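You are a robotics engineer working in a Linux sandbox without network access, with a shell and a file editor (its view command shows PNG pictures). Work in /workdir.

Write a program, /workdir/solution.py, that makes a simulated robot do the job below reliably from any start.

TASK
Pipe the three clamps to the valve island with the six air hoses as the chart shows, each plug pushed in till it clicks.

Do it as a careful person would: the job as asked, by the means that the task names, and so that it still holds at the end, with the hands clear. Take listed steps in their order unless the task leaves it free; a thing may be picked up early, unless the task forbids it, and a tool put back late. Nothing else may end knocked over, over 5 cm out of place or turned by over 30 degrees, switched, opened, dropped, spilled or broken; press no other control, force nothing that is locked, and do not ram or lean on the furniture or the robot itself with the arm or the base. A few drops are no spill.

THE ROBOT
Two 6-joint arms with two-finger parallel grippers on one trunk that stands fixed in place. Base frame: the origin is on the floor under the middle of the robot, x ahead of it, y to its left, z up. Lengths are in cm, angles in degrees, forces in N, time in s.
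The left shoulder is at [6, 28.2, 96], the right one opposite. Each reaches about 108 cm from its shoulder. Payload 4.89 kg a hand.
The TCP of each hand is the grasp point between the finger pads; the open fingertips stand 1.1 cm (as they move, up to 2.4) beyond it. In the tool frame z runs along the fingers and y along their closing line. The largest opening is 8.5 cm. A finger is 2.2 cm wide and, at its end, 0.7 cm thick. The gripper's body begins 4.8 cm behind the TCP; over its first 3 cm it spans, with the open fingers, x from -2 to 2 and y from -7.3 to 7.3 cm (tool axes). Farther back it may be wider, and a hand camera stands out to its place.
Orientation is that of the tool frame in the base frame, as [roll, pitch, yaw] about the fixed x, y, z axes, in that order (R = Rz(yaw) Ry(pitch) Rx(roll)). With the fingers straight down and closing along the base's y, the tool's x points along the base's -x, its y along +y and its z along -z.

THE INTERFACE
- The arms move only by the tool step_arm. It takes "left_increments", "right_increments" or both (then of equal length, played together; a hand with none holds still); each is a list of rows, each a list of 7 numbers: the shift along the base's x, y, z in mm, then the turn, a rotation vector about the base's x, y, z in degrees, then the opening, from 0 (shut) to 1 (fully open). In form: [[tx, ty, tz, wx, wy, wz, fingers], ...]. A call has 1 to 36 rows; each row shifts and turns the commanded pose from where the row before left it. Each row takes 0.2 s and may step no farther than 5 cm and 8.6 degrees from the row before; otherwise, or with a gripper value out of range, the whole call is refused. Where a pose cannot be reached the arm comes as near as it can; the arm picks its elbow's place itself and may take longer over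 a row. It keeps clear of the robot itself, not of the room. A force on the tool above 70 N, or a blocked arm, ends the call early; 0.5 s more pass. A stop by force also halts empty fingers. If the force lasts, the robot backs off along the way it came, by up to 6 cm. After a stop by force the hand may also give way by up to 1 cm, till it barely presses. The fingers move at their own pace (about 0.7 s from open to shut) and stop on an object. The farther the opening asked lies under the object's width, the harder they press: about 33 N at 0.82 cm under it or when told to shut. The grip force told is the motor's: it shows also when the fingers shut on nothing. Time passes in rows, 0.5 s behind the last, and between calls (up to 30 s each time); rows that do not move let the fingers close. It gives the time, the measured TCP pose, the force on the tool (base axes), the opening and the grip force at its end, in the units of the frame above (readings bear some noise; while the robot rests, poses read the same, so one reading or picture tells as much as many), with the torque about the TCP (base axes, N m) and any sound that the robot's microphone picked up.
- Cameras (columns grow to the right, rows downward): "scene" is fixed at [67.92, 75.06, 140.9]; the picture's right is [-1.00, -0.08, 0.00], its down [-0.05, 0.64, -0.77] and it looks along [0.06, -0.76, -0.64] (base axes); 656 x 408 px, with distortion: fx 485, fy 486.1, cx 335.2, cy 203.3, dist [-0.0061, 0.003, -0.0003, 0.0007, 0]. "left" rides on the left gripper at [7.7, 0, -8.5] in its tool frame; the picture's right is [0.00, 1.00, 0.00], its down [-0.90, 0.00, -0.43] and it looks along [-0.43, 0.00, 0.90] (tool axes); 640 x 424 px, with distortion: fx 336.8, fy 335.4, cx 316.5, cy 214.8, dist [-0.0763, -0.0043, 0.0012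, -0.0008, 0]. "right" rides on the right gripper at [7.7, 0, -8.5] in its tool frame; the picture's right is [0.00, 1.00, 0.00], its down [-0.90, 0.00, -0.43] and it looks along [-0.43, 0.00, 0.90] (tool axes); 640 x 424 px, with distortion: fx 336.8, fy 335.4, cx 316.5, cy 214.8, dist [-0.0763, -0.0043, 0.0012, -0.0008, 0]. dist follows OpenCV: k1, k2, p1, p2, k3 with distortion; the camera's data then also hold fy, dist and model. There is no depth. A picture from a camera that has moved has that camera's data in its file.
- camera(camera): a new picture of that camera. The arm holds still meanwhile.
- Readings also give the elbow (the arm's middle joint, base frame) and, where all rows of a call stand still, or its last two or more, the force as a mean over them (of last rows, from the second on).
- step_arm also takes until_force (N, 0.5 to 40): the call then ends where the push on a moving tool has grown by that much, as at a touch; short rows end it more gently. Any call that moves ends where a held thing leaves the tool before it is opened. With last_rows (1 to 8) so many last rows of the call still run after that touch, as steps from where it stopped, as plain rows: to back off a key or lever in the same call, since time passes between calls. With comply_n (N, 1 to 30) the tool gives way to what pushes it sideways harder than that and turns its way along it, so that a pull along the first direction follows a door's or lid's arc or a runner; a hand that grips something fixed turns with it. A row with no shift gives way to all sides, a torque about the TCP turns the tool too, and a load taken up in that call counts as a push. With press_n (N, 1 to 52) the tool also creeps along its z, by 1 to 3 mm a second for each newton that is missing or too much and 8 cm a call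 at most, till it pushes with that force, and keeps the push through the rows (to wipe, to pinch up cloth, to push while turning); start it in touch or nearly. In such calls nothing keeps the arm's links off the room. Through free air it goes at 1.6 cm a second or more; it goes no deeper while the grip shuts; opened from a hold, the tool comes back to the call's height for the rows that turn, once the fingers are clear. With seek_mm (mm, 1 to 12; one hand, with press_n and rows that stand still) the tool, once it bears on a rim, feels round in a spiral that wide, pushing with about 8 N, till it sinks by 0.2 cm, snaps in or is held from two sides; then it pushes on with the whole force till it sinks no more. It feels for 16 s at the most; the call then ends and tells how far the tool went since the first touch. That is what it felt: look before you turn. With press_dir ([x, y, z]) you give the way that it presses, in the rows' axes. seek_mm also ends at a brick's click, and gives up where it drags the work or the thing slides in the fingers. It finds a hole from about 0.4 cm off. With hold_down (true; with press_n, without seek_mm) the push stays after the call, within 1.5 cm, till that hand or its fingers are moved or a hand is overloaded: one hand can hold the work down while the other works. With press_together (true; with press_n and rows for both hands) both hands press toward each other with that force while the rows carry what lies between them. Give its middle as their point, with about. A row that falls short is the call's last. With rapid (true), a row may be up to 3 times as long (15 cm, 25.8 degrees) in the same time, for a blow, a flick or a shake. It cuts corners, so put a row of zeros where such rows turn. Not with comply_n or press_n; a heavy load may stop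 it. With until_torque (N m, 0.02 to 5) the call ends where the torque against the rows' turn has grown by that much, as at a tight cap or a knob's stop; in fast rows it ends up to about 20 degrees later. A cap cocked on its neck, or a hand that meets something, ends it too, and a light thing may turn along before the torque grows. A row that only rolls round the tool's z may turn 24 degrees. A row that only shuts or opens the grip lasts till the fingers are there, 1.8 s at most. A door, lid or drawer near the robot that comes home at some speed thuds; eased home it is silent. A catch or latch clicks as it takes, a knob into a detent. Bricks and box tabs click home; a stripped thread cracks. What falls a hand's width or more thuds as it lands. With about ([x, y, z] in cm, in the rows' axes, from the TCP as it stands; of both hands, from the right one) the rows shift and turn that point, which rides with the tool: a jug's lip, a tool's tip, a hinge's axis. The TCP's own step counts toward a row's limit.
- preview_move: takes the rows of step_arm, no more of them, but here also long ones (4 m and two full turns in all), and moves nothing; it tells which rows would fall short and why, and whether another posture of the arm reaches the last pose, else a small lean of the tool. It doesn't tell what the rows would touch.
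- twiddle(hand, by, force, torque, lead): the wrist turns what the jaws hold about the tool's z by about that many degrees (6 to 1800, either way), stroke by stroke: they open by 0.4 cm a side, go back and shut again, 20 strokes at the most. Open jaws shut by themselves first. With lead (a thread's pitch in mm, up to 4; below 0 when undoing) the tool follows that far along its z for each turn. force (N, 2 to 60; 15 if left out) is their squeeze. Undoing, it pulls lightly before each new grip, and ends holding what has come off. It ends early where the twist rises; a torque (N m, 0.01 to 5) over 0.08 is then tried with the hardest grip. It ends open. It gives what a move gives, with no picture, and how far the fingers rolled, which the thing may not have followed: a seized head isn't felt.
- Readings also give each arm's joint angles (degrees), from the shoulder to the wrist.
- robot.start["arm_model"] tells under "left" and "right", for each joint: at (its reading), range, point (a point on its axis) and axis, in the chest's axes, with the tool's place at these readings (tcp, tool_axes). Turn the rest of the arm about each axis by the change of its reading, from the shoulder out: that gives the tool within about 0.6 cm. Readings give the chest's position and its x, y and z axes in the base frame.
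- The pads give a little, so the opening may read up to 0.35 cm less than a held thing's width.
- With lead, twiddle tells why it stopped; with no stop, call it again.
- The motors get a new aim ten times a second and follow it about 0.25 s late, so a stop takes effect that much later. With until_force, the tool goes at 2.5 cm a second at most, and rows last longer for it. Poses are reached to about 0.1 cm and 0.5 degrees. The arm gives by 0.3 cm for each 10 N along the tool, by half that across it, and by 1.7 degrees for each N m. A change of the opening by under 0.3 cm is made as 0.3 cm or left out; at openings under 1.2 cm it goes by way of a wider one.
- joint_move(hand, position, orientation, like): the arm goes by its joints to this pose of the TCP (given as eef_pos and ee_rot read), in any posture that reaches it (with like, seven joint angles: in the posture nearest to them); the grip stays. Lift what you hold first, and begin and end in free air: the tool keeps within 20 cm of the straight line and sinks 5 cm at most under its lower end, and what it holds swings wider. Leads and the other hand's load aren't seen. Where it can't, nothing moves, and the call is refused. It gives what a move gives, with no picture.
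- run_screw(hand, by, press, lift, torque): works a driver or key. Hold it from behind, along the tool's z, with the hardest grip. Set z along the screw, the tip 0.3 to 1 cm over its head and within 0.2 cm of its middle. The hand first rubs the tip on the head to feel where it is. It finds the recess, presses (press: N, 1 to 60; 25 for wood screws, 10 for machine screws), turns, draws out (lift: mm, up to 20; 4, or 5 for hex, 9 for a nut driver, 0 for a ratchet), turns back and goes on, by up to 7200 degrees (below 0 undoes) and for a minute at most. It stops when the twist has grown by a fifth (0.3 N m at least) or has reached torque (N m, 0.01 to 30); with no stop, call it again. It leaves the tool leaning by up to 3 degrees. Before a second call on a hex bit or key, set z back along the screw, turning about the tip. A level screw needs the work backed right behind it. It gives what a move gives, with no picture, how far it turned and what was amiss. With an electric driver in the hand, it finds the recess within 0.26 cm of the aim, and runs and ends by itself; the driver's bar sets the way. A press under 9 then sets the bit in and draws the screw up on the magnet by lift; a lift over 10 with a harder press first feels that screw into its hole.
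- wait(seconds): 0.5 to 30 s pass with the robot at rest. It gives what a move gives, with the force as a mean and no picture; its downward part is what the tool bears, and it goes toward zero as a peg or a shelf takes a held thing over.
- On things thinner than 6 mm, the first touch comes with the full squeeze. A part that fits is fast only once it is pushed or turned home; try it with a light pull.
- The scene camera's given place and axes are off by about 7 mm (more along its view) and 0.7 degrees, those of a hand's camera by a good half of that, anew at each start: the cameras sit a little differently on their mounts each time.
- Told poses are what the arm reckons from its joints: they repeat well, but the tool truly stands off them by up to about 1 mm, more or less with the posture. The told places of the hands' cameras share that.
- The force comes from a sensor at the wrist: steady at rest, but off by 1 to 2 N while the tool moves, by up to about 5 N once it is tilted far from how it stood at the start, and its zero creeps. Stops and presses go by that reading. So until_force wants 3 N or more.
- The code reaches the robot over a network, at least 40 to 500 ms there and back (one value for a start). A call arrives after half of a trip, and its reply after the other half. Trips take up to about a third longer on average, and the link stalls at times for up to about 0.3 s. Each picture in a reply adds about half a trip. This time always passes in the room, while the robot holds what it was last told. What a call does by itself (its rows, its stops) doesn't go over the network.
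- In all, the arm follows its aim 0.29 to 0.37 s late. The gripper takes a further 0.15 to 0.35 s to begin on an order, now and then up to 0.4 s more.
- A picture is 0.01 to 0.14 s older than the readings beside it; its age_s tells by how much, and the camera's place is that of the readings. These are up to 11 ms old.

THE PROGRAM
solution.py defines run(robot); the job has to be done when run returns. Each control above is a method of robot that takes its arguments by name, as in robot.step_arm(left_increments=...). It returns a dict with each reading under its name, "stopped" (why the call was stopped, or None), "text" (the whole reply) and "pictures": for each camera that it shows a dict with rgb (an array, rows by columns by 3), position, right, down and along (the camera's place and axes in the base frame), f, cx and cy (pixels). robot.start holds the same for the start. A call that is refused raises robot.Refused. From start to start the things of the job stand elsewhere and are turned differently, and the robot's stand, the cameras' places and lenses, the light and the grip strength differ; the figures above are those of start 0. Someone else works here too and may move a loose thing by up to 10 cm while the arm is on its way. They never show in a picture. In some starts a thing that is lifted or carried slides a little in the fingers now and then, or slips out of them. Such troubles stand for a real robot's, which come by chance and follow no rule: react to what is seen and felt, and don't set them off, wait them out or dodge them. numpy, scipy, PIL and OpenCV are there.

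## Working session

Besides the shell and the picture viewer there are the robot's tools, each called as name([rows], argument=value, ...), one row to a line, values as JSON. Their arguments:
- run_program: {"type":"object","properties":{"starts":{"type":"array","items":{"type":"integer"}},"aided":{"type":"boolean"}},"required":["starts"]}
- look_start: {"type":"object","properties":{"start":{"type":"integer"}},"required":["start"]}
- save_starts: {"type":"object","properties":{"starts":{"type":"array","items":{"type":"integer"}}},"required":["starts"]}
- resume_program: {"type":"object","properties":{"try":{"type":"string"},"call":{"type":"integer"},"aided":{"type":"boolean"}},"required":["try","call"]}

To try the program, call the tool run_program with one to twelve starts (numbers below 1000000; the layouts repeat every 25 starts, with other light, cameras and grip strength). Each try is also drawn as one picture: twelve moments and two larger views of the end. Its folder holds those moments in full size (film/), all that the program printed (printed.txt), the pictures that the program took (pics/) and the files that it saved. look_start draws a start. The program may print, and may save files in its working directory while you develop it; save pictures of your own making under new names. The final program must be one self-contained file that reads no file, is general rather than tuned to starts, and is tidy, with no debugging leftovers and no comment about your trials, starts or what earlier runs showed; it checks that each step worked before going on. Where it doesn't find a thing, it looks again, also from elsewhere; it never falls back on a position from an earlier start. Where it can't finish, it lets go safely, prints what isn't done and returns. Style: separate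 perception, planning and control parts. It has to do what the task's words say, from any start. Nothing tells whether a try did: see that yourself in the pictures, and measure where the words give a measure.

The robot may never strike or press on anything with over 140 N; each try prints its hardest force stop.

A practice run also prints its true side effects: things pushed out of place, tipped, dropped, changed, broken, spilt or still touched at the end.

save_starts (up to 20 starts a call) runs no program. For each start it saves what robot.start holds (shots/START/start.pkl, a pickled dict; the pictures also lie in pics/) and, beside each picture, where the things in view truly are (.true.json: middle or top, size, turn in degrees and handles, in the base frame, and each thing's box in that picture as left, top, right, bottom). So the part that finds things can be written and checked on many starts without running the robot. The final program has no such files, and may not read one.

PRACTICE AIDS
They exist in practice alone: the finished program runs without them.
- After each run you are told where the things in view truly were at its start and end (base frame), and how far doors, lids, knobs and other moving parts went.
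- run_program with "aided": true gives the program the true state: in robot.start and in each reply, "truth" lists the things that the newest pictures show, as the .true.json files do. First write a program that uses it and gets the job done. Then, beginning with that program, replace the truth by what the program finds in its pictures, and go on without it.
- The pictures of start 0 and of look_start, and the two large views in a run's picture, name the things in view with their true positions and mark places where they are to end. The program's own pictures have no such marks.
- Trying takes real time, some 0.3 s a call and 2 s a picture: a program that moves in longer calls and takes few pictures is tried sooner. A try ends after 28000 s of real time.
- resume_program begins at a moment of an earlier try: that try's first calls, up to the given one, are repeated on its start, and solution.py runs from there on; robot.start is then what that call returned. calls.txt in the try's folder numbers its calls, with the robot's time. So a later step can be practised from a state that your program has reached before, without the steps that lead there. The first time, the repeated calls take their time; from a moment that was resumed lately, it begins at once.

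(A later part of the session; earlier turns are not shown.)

View /workdir/v/a.png

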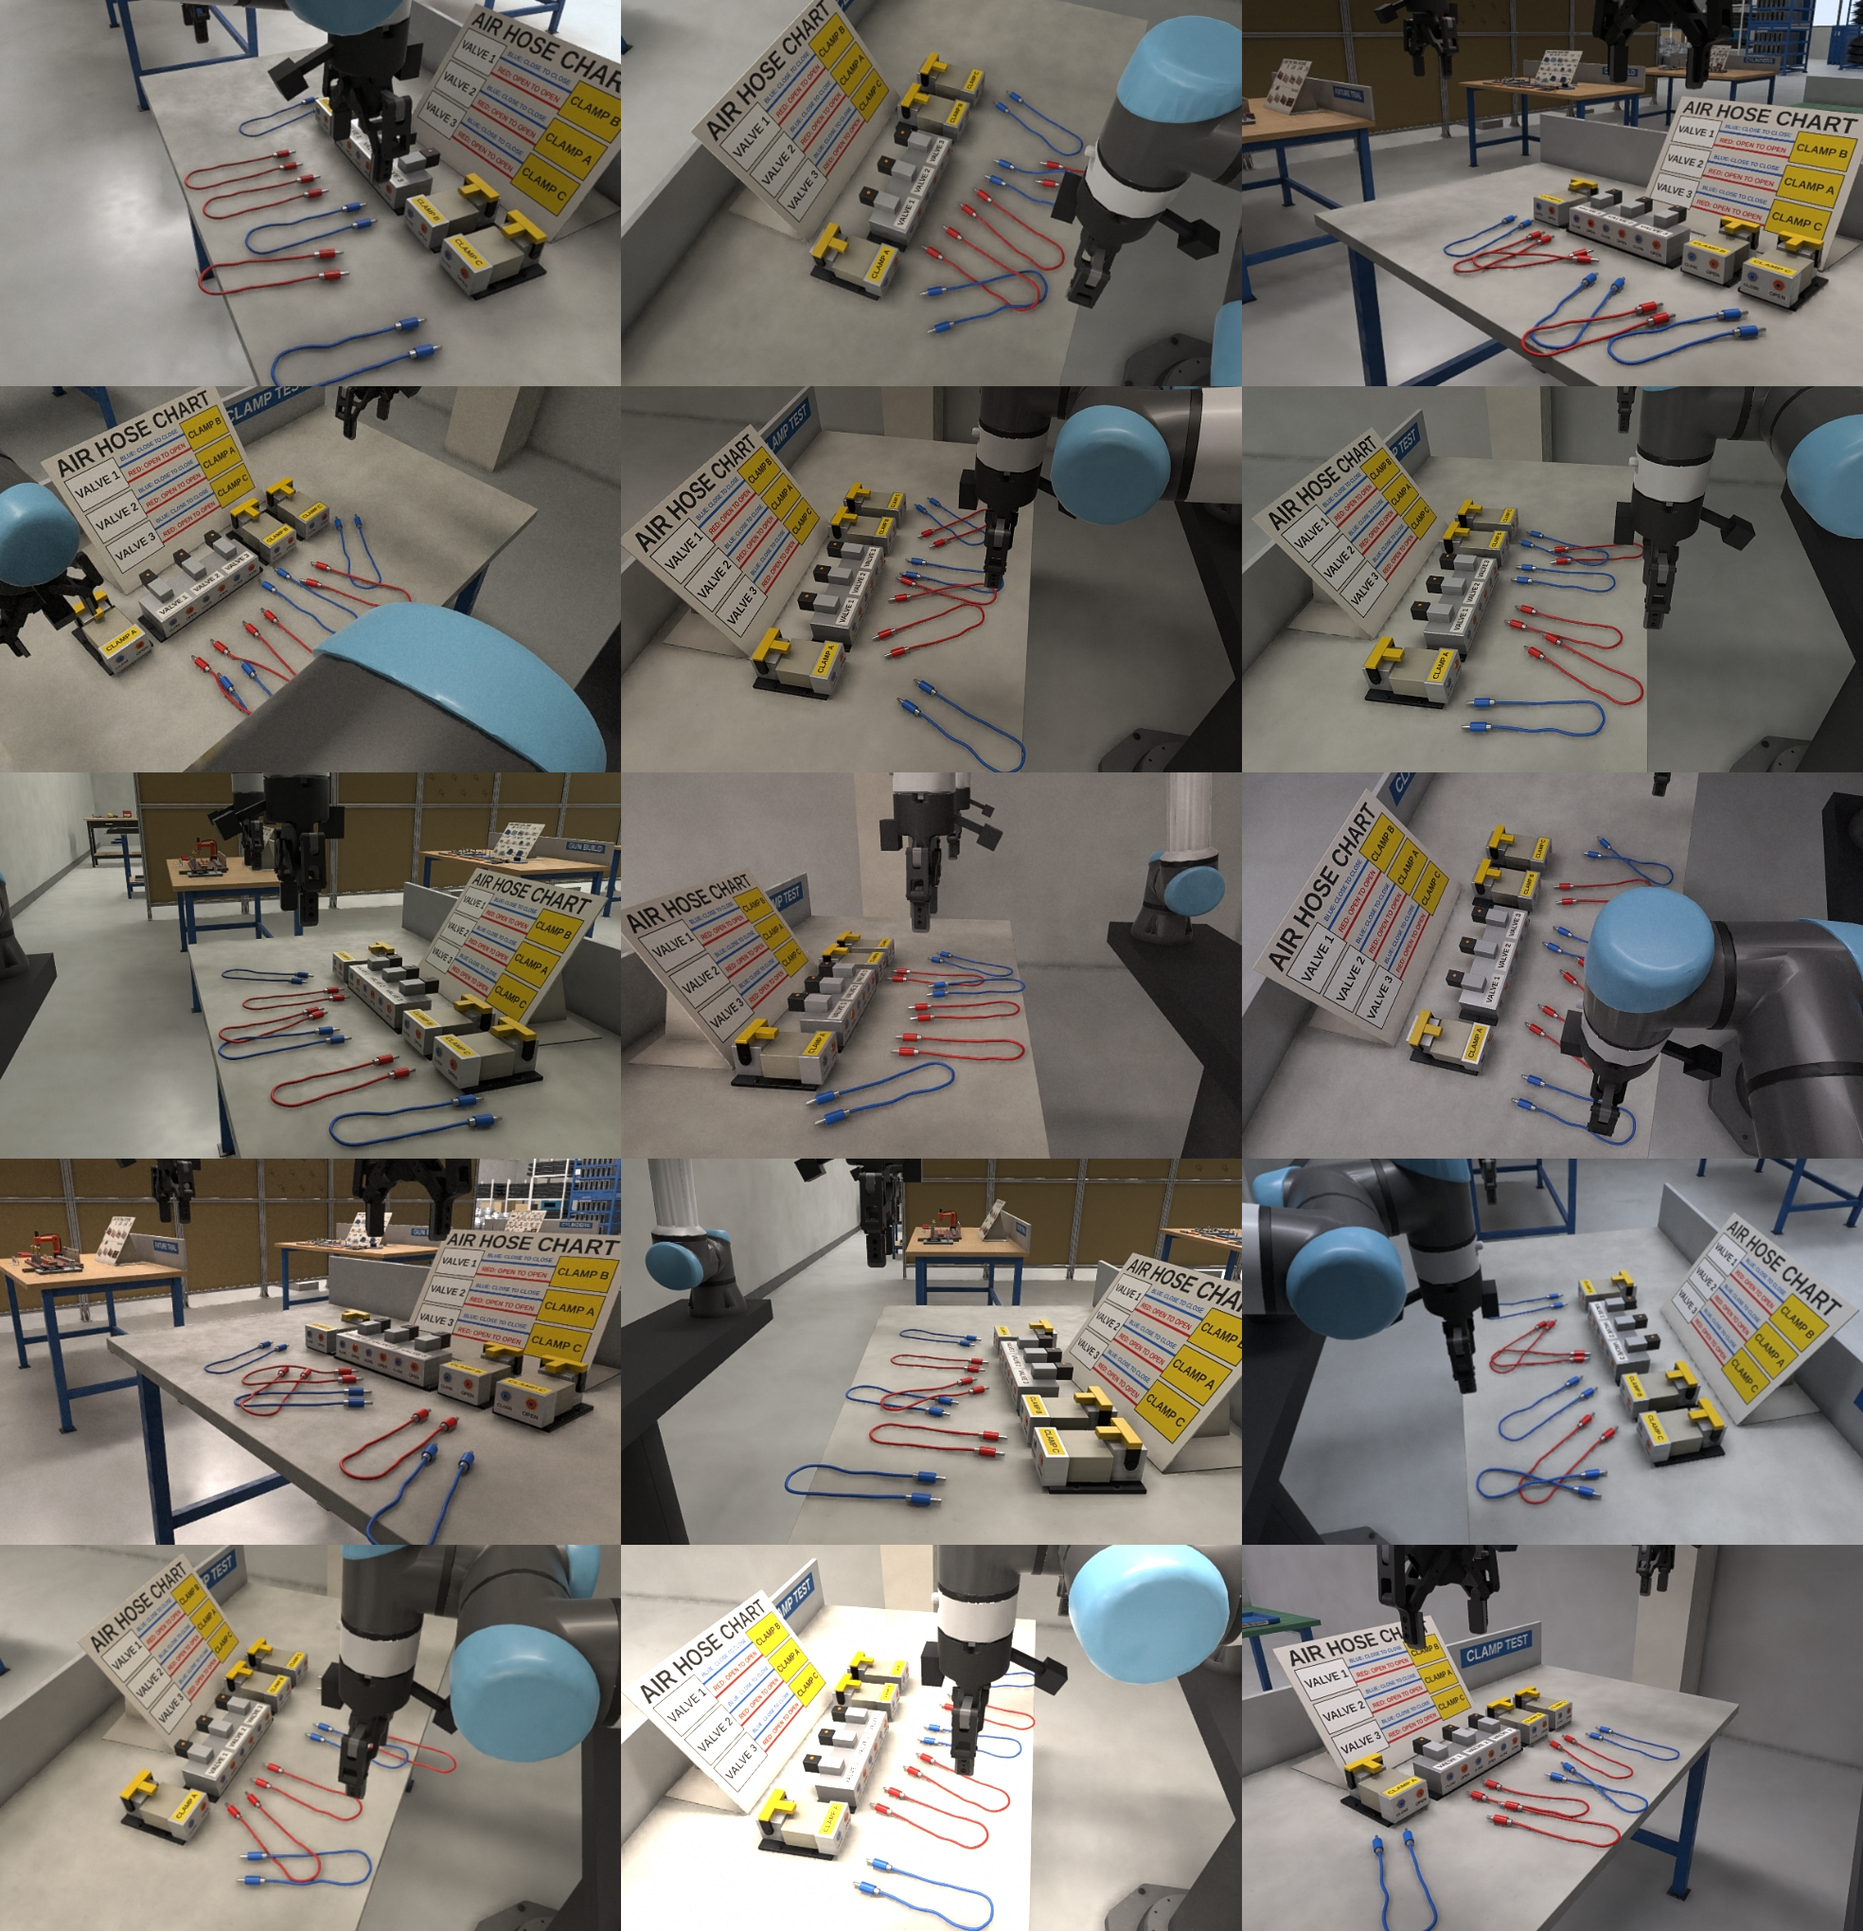

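```bash
cd /workdir; mkdir -p dev; cat > dev/base0.py <<'EOF'
import time, pickle
import numpy as np, cv2
from scipy.spatial.transform import Rotation as Rot
R0=np.diag([-1.,1.,-1.])
def tool(psi,tilt):
    return Rot.from_euler('z',psi,degrees=True).as_matrix()@Rot.from_euler('y',-tilt,degrees=True).as_matrix()@R0
class B:
    def __init__(s,robot):
        s.r=robot; s.last=robot.start; s.op={'left':1.,'right':1.}; s.log=[]
    def pose(s,h):
        return np.array(s.last[h+'_eef_pos']),Rot.from_euler('xyz',s.last[h+'_ee_rot'],degrees=True).as_matrix()
    def call(s,name,**k):
        t=time.time(); r=getattr(s.r,name)(**k)
        if 'left_eef_pos' in r: s.last=r
        s.log.append((name,k,r))
        print(name,{a:b for a,b in k.items() if 'incr' not in a},'real %.1f'%(time.time()-t),list(r.get('pictures',{})),r.get('stopped'))
        return r
    def move(s,h,p,R,op=None,step=3.0,ang=6.0,extra=0,**k):
        p0,Ra=s.pose(h)
        if op is not None: s.op[h]=op
        d=np.array(p)-p0; w=Rot.from_matrix(R@Ra.T).as_rotvec(degrees=True)
        n=int(max(1,np.ceil(np.linalg.norm(d)/step),np.ceil(np.linalg.norm(w)/ang)))
        rows=[[*(d*10/n),*(w/n),s.op[h]]]*n+[[0,0,0,0,0,0,s.op[h]]]*extra
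        rows=[[float(x) for x in r] for r in rows]
        r=s.call('step_arm',**{h+'_increments':rows},**k)
        p1,R1=s.pose(h)
        print('   t',r['time'],'err',np.round(p1-p,2),np.round(Rot.from_matrix(R1@R.T).as_rotvec(degrees=True),2),'F',r[h+'_force'],'T',r[h+'_wrist_torque'],'open',r[h+'_opening'],r[h+'_finger_force'],r[h+'_joint angles'])
        return r
    def cam(s,h): return s.call('camera',camera=h)
    def save(s): pickle.dump(s.log,open('log.pkl','wb'))
EOF
cat dev/base0.py > solution.py; cat >> solution.py <<'EOF'
def run(robot):
    b=B(robot)
    r=b.move('left',[72,25,95],tool(0,20)); print(r['text']); print(r.keys())
    r=b.cam('left'); print(r['text']); print(r.keys())
    b.move('left',[78,25,84],tool(0,20)); b.cam('left')
    b.move('left',[82,22,82],tool(0,20),op=0.25); b.cam('left')
    b.move('left',[80,10,82],tool(0,20)); b.cam('left')
    b.move('left',[80,0,82],tool(0,20)); b.cam('left');b.cam('scene')
    b.move('left',[70,10,95],tool(0,50),op=1); b.cam('left')
    b.move('left',[60,35,100],tool(0,20))
    b.move('right',[72,-15,95],tool(0,20)); b.cam('right')
    b.move('right',[78,-15,83],tool(0,20)); b.cam('right')
    b.move('right',[72,-10,90],tool(0,0)); b.cam('right'); b.cam('scene')
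    r=b.call('preview_move',right_increments=[[300,100,-100,0,0,0,1]]); print(r['text'])
    b.save()
EOF
```

```text
(no output)
```

run_program(starts=[0], aided=true)

```text
start 0: the program ran to its end; ended at 21 s after 22 calls; force stops 0; side effects: none; picture: runs/003_start0/film.png
truly, at the start (base frame, cm): blue air hose middle [69.4, 34.3, 74.3]; blue hose plug middle [82.0, 34.6, 74.7], turned -100.0 degrees; blue hose plug middle [81.1, 29.8, 74.7], turned -100.0 degrees; red air hose middle [71.5, 19.0, 74.3]; red hose plug middle [84.1, 17.6, 74.7], turned -107.0 degrees; red hose plug middle [82.6, 13.0, 74.7], turned -107.0 degrees; red air hose middle [67.9, 9.2, 74.3]; red hose plug middle [80.2, 6.5, 74.7], turned -113.0 degrees; red hose plug middle [78.2, 2.1, 74.7], turned -113.0 degrees; blue air hose middle [66.3, -5.0, 74.3]; blue hose plug middle [78.7, -3.5, 74.7], turned -94.0 degrees; blue hose plug middle [78.4, -8.3, 74.7], turned -94.0 degrees; red air hose middle [63.5, -16.1, 74.3]; red hose plug middle [76.1, -16.9, 74.7], turned -105.0 degrees; red hose plug middle [74.8, -21.5, 74.7], turned -105.0 degrees; blue air hose middle [62.8, -31.9, 74.3]
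truly, at the end (base frame, cm): blue air hose middle [69.4, 34.3, 74.3]; blue hose plug middle [82.0, 34.6, 74.7], turned -100.0 degrees; blue hose plug middle [81.1, 29.8, 74.7], turned -100.0 degrees; red air hose middle [71.5, 19.0, 74.3]; red hose plug middle [84.1, 17.6, 74.7], turned -107.0 degrees; red hose plug middle [82.6, 13.0, 74.7], turned -107.0 degrees; red air hose middle [67.9, 9.2, 74.3]; red hose plug middle [80.2, 6.5, 74.7], turned -113.0 degrees; red hose plug middle [78.2, 2.1, 74.7], turned -113.0 degrees; blue air hose middle [66.3, -5.0, 74.3]; blue hose plug middle [78.7, -3.5, 74.7], turned -94.0 degrees; blue hose plug middle [78.4, -8.3, 74.7], turned -94.0 degrees; red air hose middle [63.5, -16.1, 74.3]; red hose plug middle [76.1, -16.9, 74.7], turned -105.0 degrees; red hose plug middle [74.8, -21.5, 74.7], turned -105.0 degrees; blue air hose middle [62.8, -31.9, 74.3]
'chest position', 'chest axes', 'truth', 'pictures'])
camera {'camera': 'left'} real 2.1 ['left'] None
taken
dict_keys(['stopped', 'text', 'taken', 'truth', 'pictures'])
step_arm {} real 1.8 [] None
   t 4.1 err [-0.09 -0.01  0.04] [ 0.  -0.   0.1] F [-0.8, 1.2, -0.4] T [-0.13, -0.18, -0.06] open 8.53 0.0 [3.2, 37.7, 0.0, 94.3, 152.0, 91.1, 3.1]
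camera {'camera': 'left'} real 1.5 ['left'] None
step_arm {} real 1.0 [] None
   t 5.9 err [ 0.06  0.01 -0.04] [ 0.09 -0.2  -0.27] F [-0.5, 1.4, -0.3] T [-0.17, -0.12, -0.07] open 2.15 0.0 [5.5, 44.5, 0.0, 85.3, 149.9, 91.9, 4.9]
camera {'camera': 'left'} real 2.1 ['left'] None
step_arm {} real 1.4 [] None
   t 7.8 err [0.01 0.01 0.02] [ 0.19 -0.2  -0.23] F [-0.5, 1.3, -0.4] T [-0.16, -0.15, -0.08] open 2.15 0.0 [15.4, 47.0, 0.0, 80.0, 146.5, 95.3, 14.3]
camera {'camera': 'left'} real 1.5 ['left'] None
step_arm {} real 1.6 [] None
   t 9.4 err [-0.07  0.01 -0.02] [-0.28  0.5   0.3 ] F [-0.5, 1.7, -0.3] T [-0.21, -0.12, -0.09] open 2.15 0.0 [22.6, 52.6, 0.0, 68.3, 139.1, 97.2, 21.8]
camera {'camera': 'left'} real 1.4 ['left'] None
camera {'camera': 'scene'} real 1.2 ['scene'] None
step_arm {} real 1.3 [] None
   t 11.8 err [0.07 0.07 0.12] [ 0.13 -0.2  -0.15] F [-0.2, 2.4, -1.2] T [-0.2, -0.25, -0.27] open 8.47 0.0 [21.1, 30.4, 0.0, 108.5, 187.1, 106.1, 13.7]
camera {'camera': 'left'} real 1.7 ['left'] None
step_arm {} real 1.9 [] None
   t 14.7 err [-0.1  -0.04 -0.07] [-0.19 -0.3   0.23] F [0.2, 0.9, -0.3] T [-0.09, -0.04, -0.07] open 8.47 0.0 [-8.2, 0.7, 0.0, 118.8, 139.6, 87.1, -7.3]
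step_arm {} real 1.9 [] None
   t 17.4 err [ 0.01 -0.03  0.02] [ 0.   0.3 -0.2] F [0.2, 0.5, -1.1] T [-0.1, -0.04, 0.01] open 8.53 0.1 [12.9, 26.5, 0.0, 93.3, 139.1, 94.4, 12.4]
camera {'camera': 'right'} real 2.4 ['right'] None
step_arm {} real 1.4 [] None
   t 19.2 err [ 0.02  0.05 -0.03] [ 0.09 -0.2   0.33] F [-0.1, 1.3, -1.0] T [-0.19, -0.06, -0.03] open 8.53 0.1 [11.8, 42.0, 0.0, 88.1, 150.0, 93.9, 10.8]
camera {'camera': 'right'} real 1.5 ['right'] None
step_arm {} real 1.6 [] None
   t 20.8 err [-0.03  0.    0.01] [ 0.  -0.2 -0. ] F [0.6, 0.7, -0.2] T [-0.1, 0.09, -0.01] open 8.53 0.1 [15.4, 37.7, 0.0, 75.6, 113.5, 90.1, 15.4]
camera {'camera': 'right'} real 1.7 ['right'] None
camera {'camera': 'scene'} real 1.7 ['scene'] None
preview_move {} real 0.3 [] None
right hand would fall short: row 1 (row 1: joint 3 at its end (1 is at the shoulder); short by 13.6 cm and 0.0 degrees; no clear posture reaches the last pose from here)
```

```bash
cd /workdir; ls runs/003_start0 runs/003_start0/pics; head -c 2500 runs/003_start0/printed.txt; cat runs/003_start0/calls.txt | head; python3 -c "
import cv2,numpy as np,glob
fs=sorted(glob.glob('runs/003_start0/pics/*.png'))
print(fs)
ims=[cv2.resize(cv2.imread(f),(640,424)) for f in fs if '000_' not in f]
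while len(ims)%3: ims.append(ims[0]*0)
cv2.imwrite('v/a.png',np.vstack([np.hstack(ims[i:i+3]) for i in range(0,len(ims),3)]))
"
```

```text
runs/003_start0:
calls.txt
film
film.png
log.pkl
pics
printed.txt
solution.py

runs/003_start0/pics:
000_left.json
000_left.png
000_right.json
000_right.png
000_scene.json
000_scene.png
002_left.json
002_left.png
004_left.json
004_left.png
007_left.json
007_left.png
009_left.json
009_left.png
011_left.json
011_left.png
012_scene.json
012_scene.png
014_left.json
014_left.png
018_right.json
018_right.png
020_right.json
020_right.png
022_right.json
022_right.png
023_scene.json
023_scene.png
step_arm {} real 1.4 [] None
   t 2.2 err [ 0.04  0.   -0.01] [-0.   0.1  0.1] F [-0.2, 1.4, -0.4] T [-0.18, -0.11, -0.07] open 8.53 0.1 [3.5, 22.4, 0.0, 100.0, 142.2, 91.2, 3.4]
time: 2.2
left_eef_pos: [72.04, 25.0, 94.99]
left_ee_rot: [-180.0, 19.9, -179.9]
left_force: [-0.2, 1.4, -0.4]
left_wrist_torque: [-0.18, -0.11, -0.07]
left_opening: 8.53
left_finger_force: 0.1
left_joint angles: [3.5, 22.4, 0.0, 100.0, 142.2, 91.2, 3.4]
left_elbow: [22.1, 40.29, 135.3]
right_eef_pos: [51.51, -22.16, 111.15]
right_ee_rot: [-180.0, 0.0, 179.9]
right_force: [0.4, 0.0, -0.4]
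right_wrist_torque: [-0.01, 0.05, 0.0]
right_opening: 8.53
right_finger_force: 0.1
right_joint angles: [7.9, -1.7, 0.0, 96.3, 94.6, 90.0, 8.0]
right_elbow: [4.61, -41.53, 138.5]
left joints allow a turn about the tool's z of: [170.0, -170.0]
chest position: [0.05, 0.01, 96.01]
chest axes: [[1.0, -0.0001, -0.0001], [0.0001, 1.0, 0.0], [0.0001, 0.0, 1.0]]
dict_keys(['stopped', 'text', 'time', 'left_eef_pos', 'left_ee_rot', 'left_force', 'left_wrist_torque', 'left_opening', 'left_finger_force', 'left_joint angles', 'left_elbow', 'right_eef_pos', 'right_ee_rot', 'right_force', 'right_wrist_torque', 'right_opening', 'right_finger_force', 'right_joint angles', 'right_elbow', "left joints allow a turn about the tool's z of", 'chest position', 'chest axes', 'truth', 'pictures'])
camera {'camera': 'left'} real 2.1 ['left'] None
taken
dict_keys(['stopped', 'text', 'taken', 'truth', 'pictures'])
step_arm {} real 1.8 [] None
   t 4.1 err [-0.09 -0.01  0.04] [ 0.  -0.   0.1] F [-0.8, 1.2, -0.4] T [-0.13, -0.18, -0.06] open 8.53 0.0 [3.2, 37.7, 0.0, 94.3, 152.0, 91.1, 3.1]
camera {'camera': 'left'} real 1.5 ['left'] None
step_arm {} real 1.0 [] None
   t 5.9 err [ 0.06  0.01 -0.04] [ 0.09 -0.2  -0.27] F [-0.5, 1.4, -0.3] T [-0.17, -0.12, -0.07] open 2.15 0.0 [5.5, 44.5, 0.0, 85.3, 149.9, 91.9, 4.9]
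camera {'camera': 'left'} real 2.1 ['left'] None
step_arm {} real 1.4 [] None
   t 7.8 err [0.01 0.01 0.02] [ 0.19 -0.2  -0.23] F [-0.5, 1.3, -0.4] T [-0.16, -0.15, -0.08] open 2.15 0.0 [15.4, 47.0, 0.0, 80.0, 146.5, 95.3, 14.3]
camera {'camera': 'left'} real 1.5 ['left'] None
step_arm {} real 1.6 [] None
   t 9.4 err [-0.07  0.01 -0.02] [-0.28  0.5   0.3 ] F [-0.5, 1.7, -0.3] T [-0.21, -0.12, -0.09] open 2.15 0.0 [22.6, 52.6, 0.0, 68.3, 139.1, 97.2, 21.8]
camera {'camera': 'left'} real 1.4 ['left'] None
camera {'camera': 'scene'} real 1.2 ['scene'] None
step_arm {} real 1.3 [] None
   t 11.8 err [0.07 0.07 0.12] [ 1 2.2 s step_arm
2 2.3 s camera
3 4.1 s step_arm
4 4.2 s camera
5 5.9 s step_arm
6 6.0 s camera
7 7.8 s step_arm
8 7.9 s camera
9 9.4 s step_arm
10 9.5 s camera
['runs/003_start0/pics/000_left.png', 'runs/003_start0/pics/000_right.png', 'runs/003_start0/pics/000_scene.png', 'runs/003_start0/pics/002_left.png', 'runs/003_start0/pics/004_left.png', 'runs/003_start0/pics/007_left.png', 'runs/003_start0/pics/009_left.png', 'runs/003_start0/pics/011_left.png', 'runs/003_start0/pics/012_scene.png', 'runs/003_start0/pics/014_left.png', 'runs/003_start0/pics/018_right.png', 'runs/003_start0/pics/020_right.png', 'runs/003_start0/pics/022_right.png', 'runs/003_start0/pics/023_scene.png']
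```

View /workdir/v/a.png

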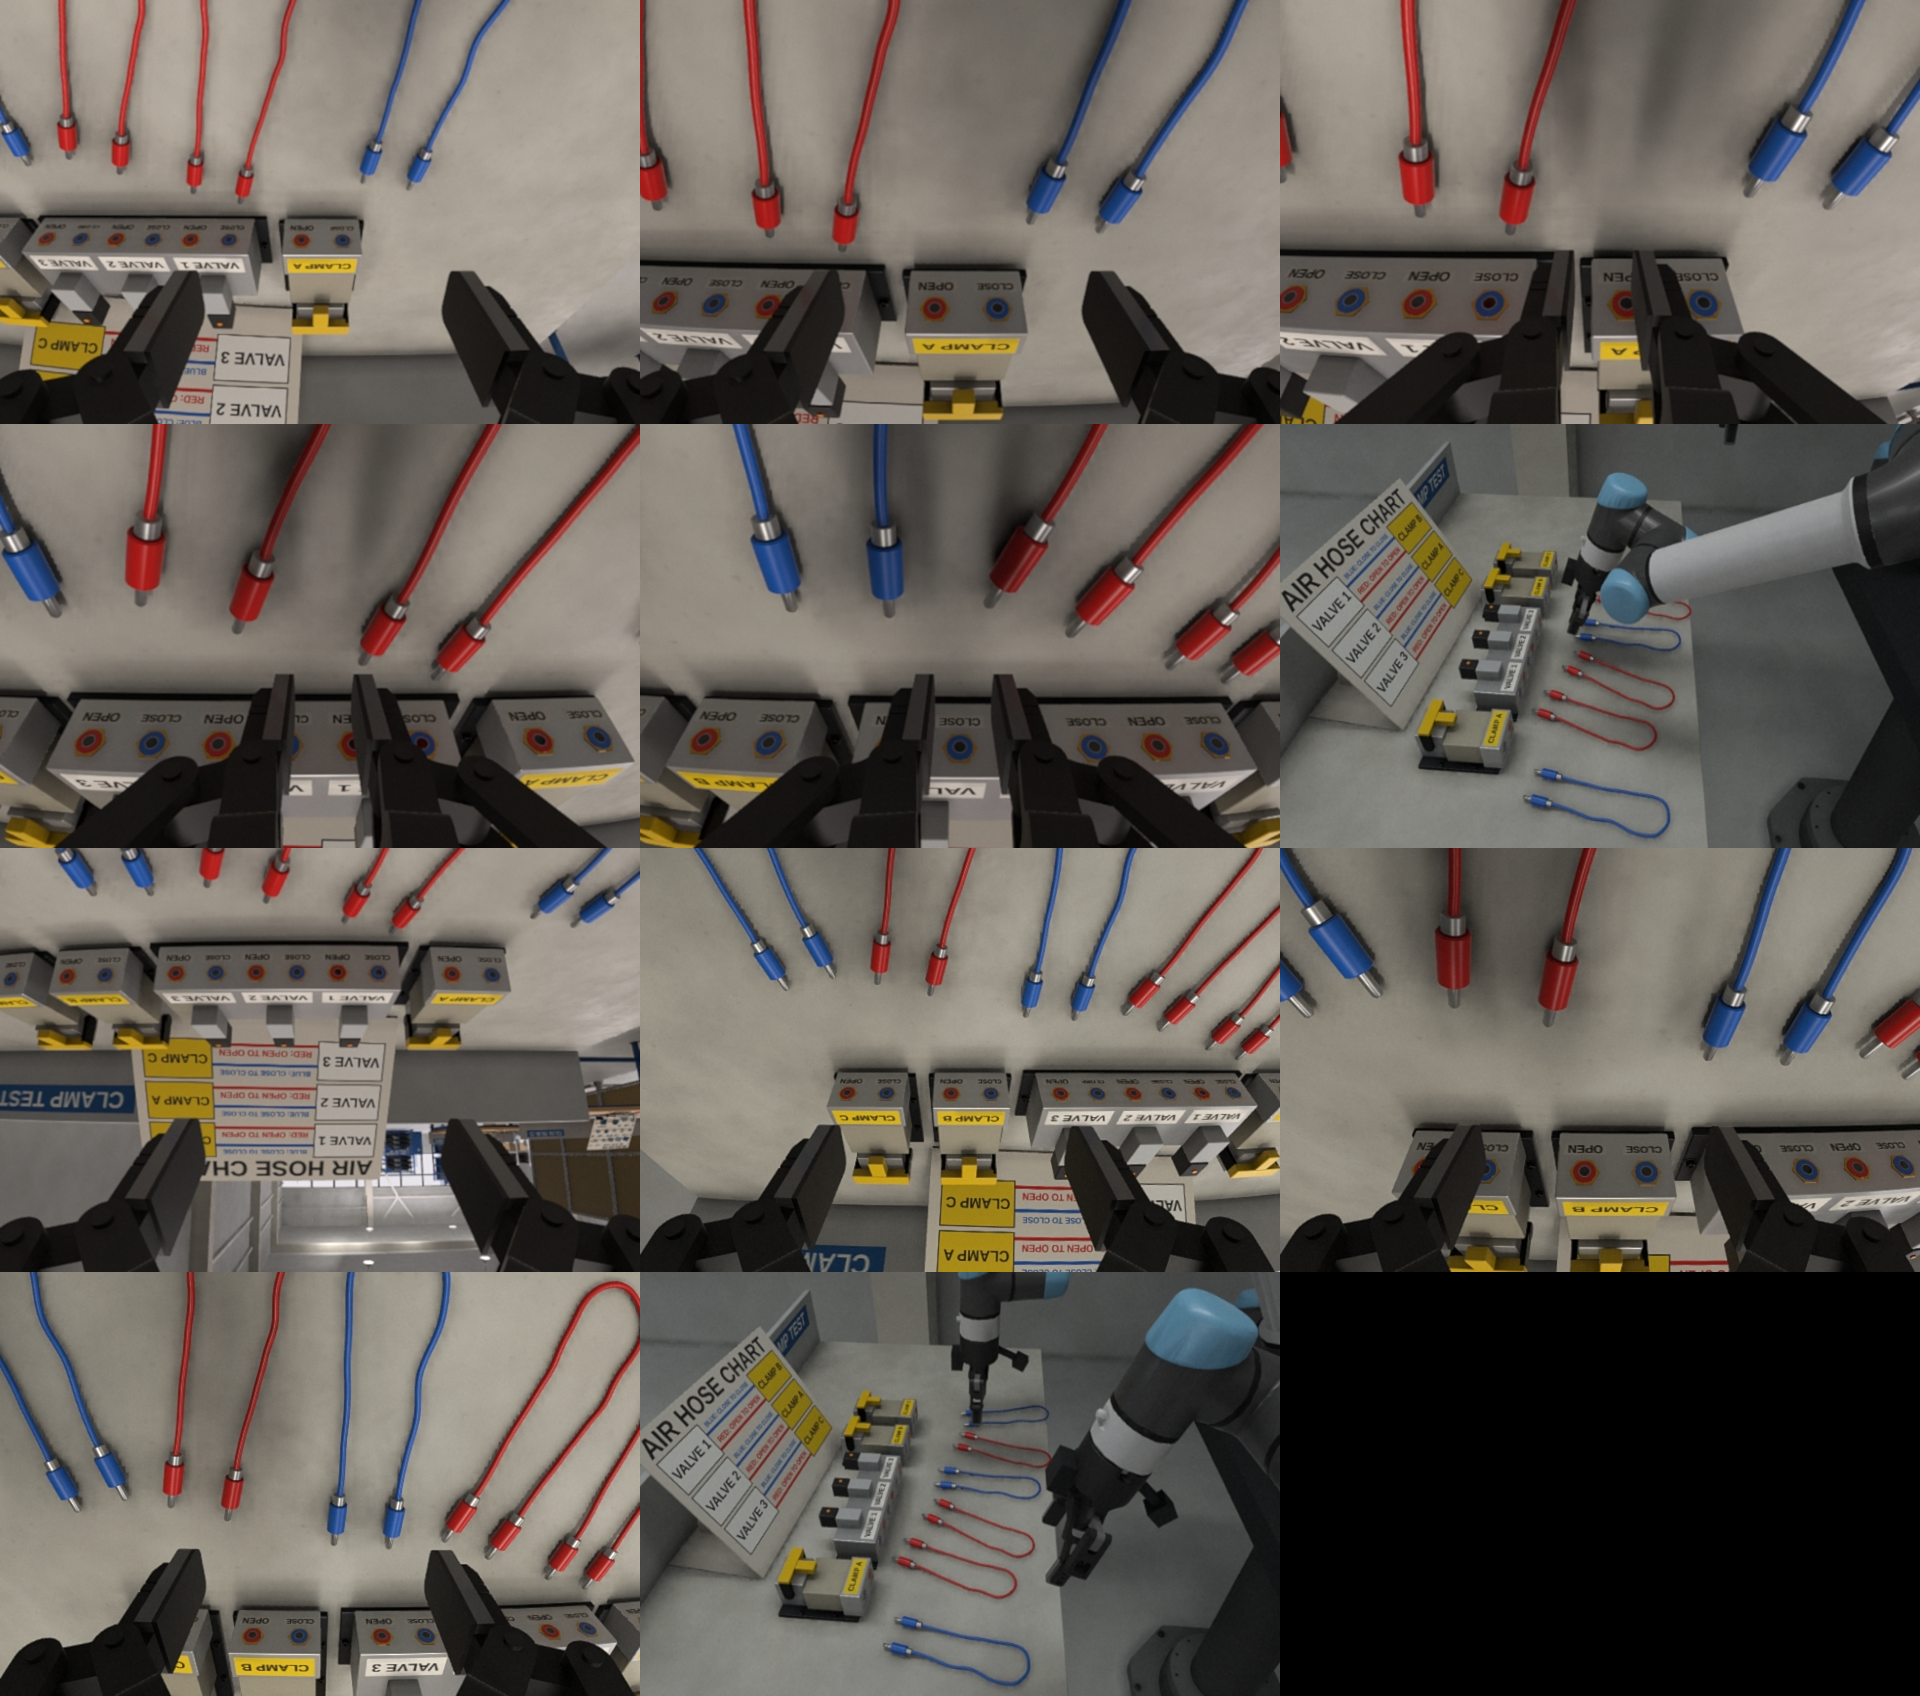

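```bash
cd /workdir; python3 -c "
import cv2,numpy as np
a=cv2.imread('runs/003_start0/pics/011_left.png')[::-1,::-1]
b=cv2.imread('runs/003_start0/pics/020_right.png')[::-1,::-1]
A=cv2.resize(a[40:370,200:640],None,fx=3.5,fy=3.5,interpolation=cv2.INTER_CUBIC)
B=cv2.resize(b[40:180,0:440],None,fx=3.5,fy=3.5,interpolation=cv2.INTER_CUBIC)
cv2.imwrite('v/a.png',np.vstack([A,B]))
"; python3 - <<'EOF'
import pickle,numpy as np
L=pickle.load(open('/workdir/runs/003_start0/log.pkl','rb'))
for n,k,r in L:
    if n=='camera' and k['camera']!='scene':
        print(r['taken'], {a:b for a,b in list(r['pictures'].values())[0].items() if a!='rgb'})
        print(r['truth'] if not 'done' in dir() else ''); done=1
EOF
```

```text
 {'position': array([ 61.94,  25.08, 100.26]), 'right': array([1.0e-04, 1.0e+00, 1.2e-03]), 'down': array([ 0.7029, -0.001 ,  0.7113]), 'along': array([ 0.7113,  0.0008, -0.7029]), 'f': 336.8, 'cx': 316.5, 'cy': 214.8, 'fy': 335.4, 'dist': array([-0.0763, -0.0043,  0.0012, -0.0008,  0.    ]), 'model': 'radial', 'age_s': 0.052}
[{'name': 'blue air hose', 'centre': [69.4, 34.3, 74.3], 'corners': [[79.7, 35.0, 74.7], [62.6, 38.2, 74.2], [61.3, 33.5, 74.2], [78.8, 30.2, 74.7]], 'top_z': 74.7}, {'name': 'blue hose plug', 'centre': [82.0, 34.6, 74.7], 'size': [1.5, 1.5, 4.9], 'yaw': -100.0, 'tilt': 90, 'foot_top_z': [74.0, 75.5]}, {'name': 'blue hose plug', 'centre': [81.1, 29.8, 74.7], 'size': [1.5, 1.5, 4.9], 'yaw': -100.0, 'tilt': 90, 'foot_top_z': [74.0, 75.5]}, {'name': 'red air hose', 'centre': [71.5, 19.0, 74.3], 'corners': [[81.8, 18.3, 74.7], [64.9, 23.2, 74.2], [63.4, 19.1, 74.2], [80.4, 13.7, 74.7]], 'top_z': 74.7}, {'name': 'red hose plug', 'centre': [84.1, 17.6, 74.7], 'size': [1.5, 1.5, 4.9], 'yaw': -107.0, 'tilt': 90, 'foot_top_z': [74.0, 75.5]}, {'name':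 'red hose plug', 'centre': [82.6, 13.0, 74.7], 'size': [1.5, 1.5, 4.9], 'yaw': -107.0, 'tilt': 90, 'foot_top_z': [74.0, 75.5]}, {'name': 'red air hose', 'centre': [67.9, 9.2, 74.3], 'corners': [[78.0, 7.5, 74.7], [61.7, 14.1, 74.2], [59.7, 10.2, 74.2], [76.1, 3.1, 74.7]], 'top_z': 74.7}, {'name': 'red hose plug', 'centre': [80.2, 6.5, 74.7], 'size': [1.5, 1.5, 4.9], 'yaw': -113.0, 'tilt': 90, 'foot_top_z': [74.0, 75.5]}, {'name': 'red hose plug', 'centre': [78.2, 2.1, 74.7], 'size': [1.5, 1.5, 4.9], 'yaw': -113.0, 'tilt': 90, 'foot_top_z': [74.0, 75.5]}, {'name': 'blue air hose', 'centre': [66.3, -5.0, 74.3], 'corners': [[76.4, -3.3, 74.7], [59.1, -2.0, 74.2], [58.3, -6.8, 74.2], [76.1, -8.1, 74.7]], 'top_z': 74.7}, {'name': 'blue hose plug', 'centre': [78.7, -3.5, 74.7], 'size': [1.5, 1.5, 4.9], 'yaw': -94.0, 'tilt': 90, 'foot_top_z': [74.0, 75.5]}, {'name': 'blue hose plug', 'centre': [78.4, -8.3, 74.7], 'size': [1.5, 1.5, 4.9], 'yaw': -94.0, 'tilt': 90, 'foot_top_z': [74.0, 75.5]}, {'name': 'red air hose', 'centre': [63.5, -16.1, 74.3], 'corners': [[73.8, -16.3, 74.7], [56.7, -12.1, 74.2], [55.3, -16.3, 74.2], [72.6, -20.9, 74.7]], 'top_z': 74.7}, {'name': 'red hose plug', 'centre': [76.1, -16.9, 74.7], 'size': [1.5, 1.5, 4.9], 'yaw': -105.0, 'tilt': 90, 'foot_top_z': [74.0, 75.5]}, {'name': 'red hose plug', 'centre': [74.8, -21.5, 74.7], 'size': [1.5, 1.5, 4.9], 'yaw': -105.0, 'tilt': 90, 'foot_top_z': [74.0, 75.5]}, {'name': 'blue air hose', 'centre': [62.8, -31.9, 74.3], 'corners': [[73.1, -31.7, 74.7], [71.9, -27.1, 74.7], [55.1, -31.2, 74.2], [55.8, -36.0, 74.2]], 'top_z': 74.7}]
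 {'position': array([67.86, 25.07, 89.27]), 'right': array([-0.e+00,  1.e+00,  9.e-04]), 'down': array([ 7.027e-01, -6.000e-04,  7.115e-01]), 'along': array([ 7.115e-01,  6.000e-04, -7.027e-01]), 'f': 336.8, 'cx': 316.5, 'cy': 214.8, 'fy': 335.4, 'dist': array([-0.0763, -0.0043,  0.0012, -0.0008,  0.    ]), 'model': 'radial', 'age_s': 0.027}

 {'position': array([71.97, 22.12, 87.2 ]), 'right': array([0.0052, 1.    , 0.0025]), 'down': array([ 0.7001, -0.0055,  0.7141]), 'along': array([ 0.714 , -0.002 , -0.7001]), 'f': 336.8, 'cx': 316.5, 'cy': 214.8, 'fy': 335.4, 'dist': array([-0.0763, -0.0043,  0.0012, -0.0008,  0.    ]), 'model': 'radial', 'age_s': 0.046}

 {'position': array([69.91, 10.08, 87.25]), 'right': array([0.0056, 1.    , 0.003 ]), 'down': array([ 0.7002, -0.0061,  0.7139]), 'along': array([ 0.7139, -0.0018, -0.7002]), 'f': 336.8, 'cx': 316.5, 'cy': 214.8, 'fy': 335.4, 'dist': array([-0.0763, -0.0043,  0.0012, -0.0008,  0.    ]), 'model': 'radial', 'age_s': 0.031}

 {'position': array([6.989e+01, 2.000e-02, 8.733e+01]), 'right': array([-0.0034,  1.    , -0.0046]), 'down': array([0.7075, 0.0056, 0.7066]), 'along': array([ 0.7067, -0.001 , -0.7076]), 'f': 336.8, 'cx': 316.5, 'cy': 214.8, 'fy': 335.4, 'dist': array([-0.0763, -0.0043,  0.0012, -0.0008,  0.    ]), 'model': 'radial', 'age_s': 0.025}

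 {'position': array([58.66, 10.12, 94.58]), 'right': array([0.0029, 1.    , 0.0045]), 'down': array([ 0.2483, -0.0051,  0.9687]), 'along': array([ 0.9687, -0.0017, -0.2483]), 'f': 336.8, 'cx': 316.5, 'cy': 214.8, 'fy': 335.4, 'dist': array([-0.0763, -0.0043,  0.0012, -0.0008,  0.    ]), 'model': 'radial', 'age_s': 0.051}

 {'position': array([ 61.89, -14.91, 100.35]), 'right': array([0.005 , 1.    , 0.0016]), 'down': array([ 0.7055, -0.0048,  0.7087]), 'along': array([ 0.7087, -0.0024, -0.7055]), 'f': 336.8, 'cx': 316.5, 'cy': 214.8, 'fy': 335.4, 'dist': array([-0.0763, -0.0043,  0.0012, -0.0008,  0.    ]), 'model': 'radial', 'age_s': 0.02}

 {'position': array([ 67.86, -14.95,  88.24]), 'right': array([-0.0043,  1.    ,  0.0026]), 'down': array([0.6994, 0.001 , 0.7148]), 'along': array([ 0.7148,  0.0048, -0.6994]), 'f': 336.8, 'cx': 316.5, 'cy': 214.8, 'fy': 335.4, 'dist': array([-0.0763, -0.0043,  0.0012, -0.0008,  0.    ]), 'model': 'radial', 'age_s': 0.039}

 {'position': array([64.23, -9.91, 98.44]), 'right': array([9.0e-04, 1.0e+00, 1.8e-03]), 'down': array([ 0.9023, -0.0016,  0.4312]), 'along': array([ 0.4312,  0.0012, -0.9023]), 'f': 336.8, 'cx': 316.5, 'cy': 214.8, 'fy': 335.4, 'dist': array([-0.0763, -0.0043,  0.0012, -0.0008,  0.    ]), 'model': 'radial', 'age_s': 0.047}
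```

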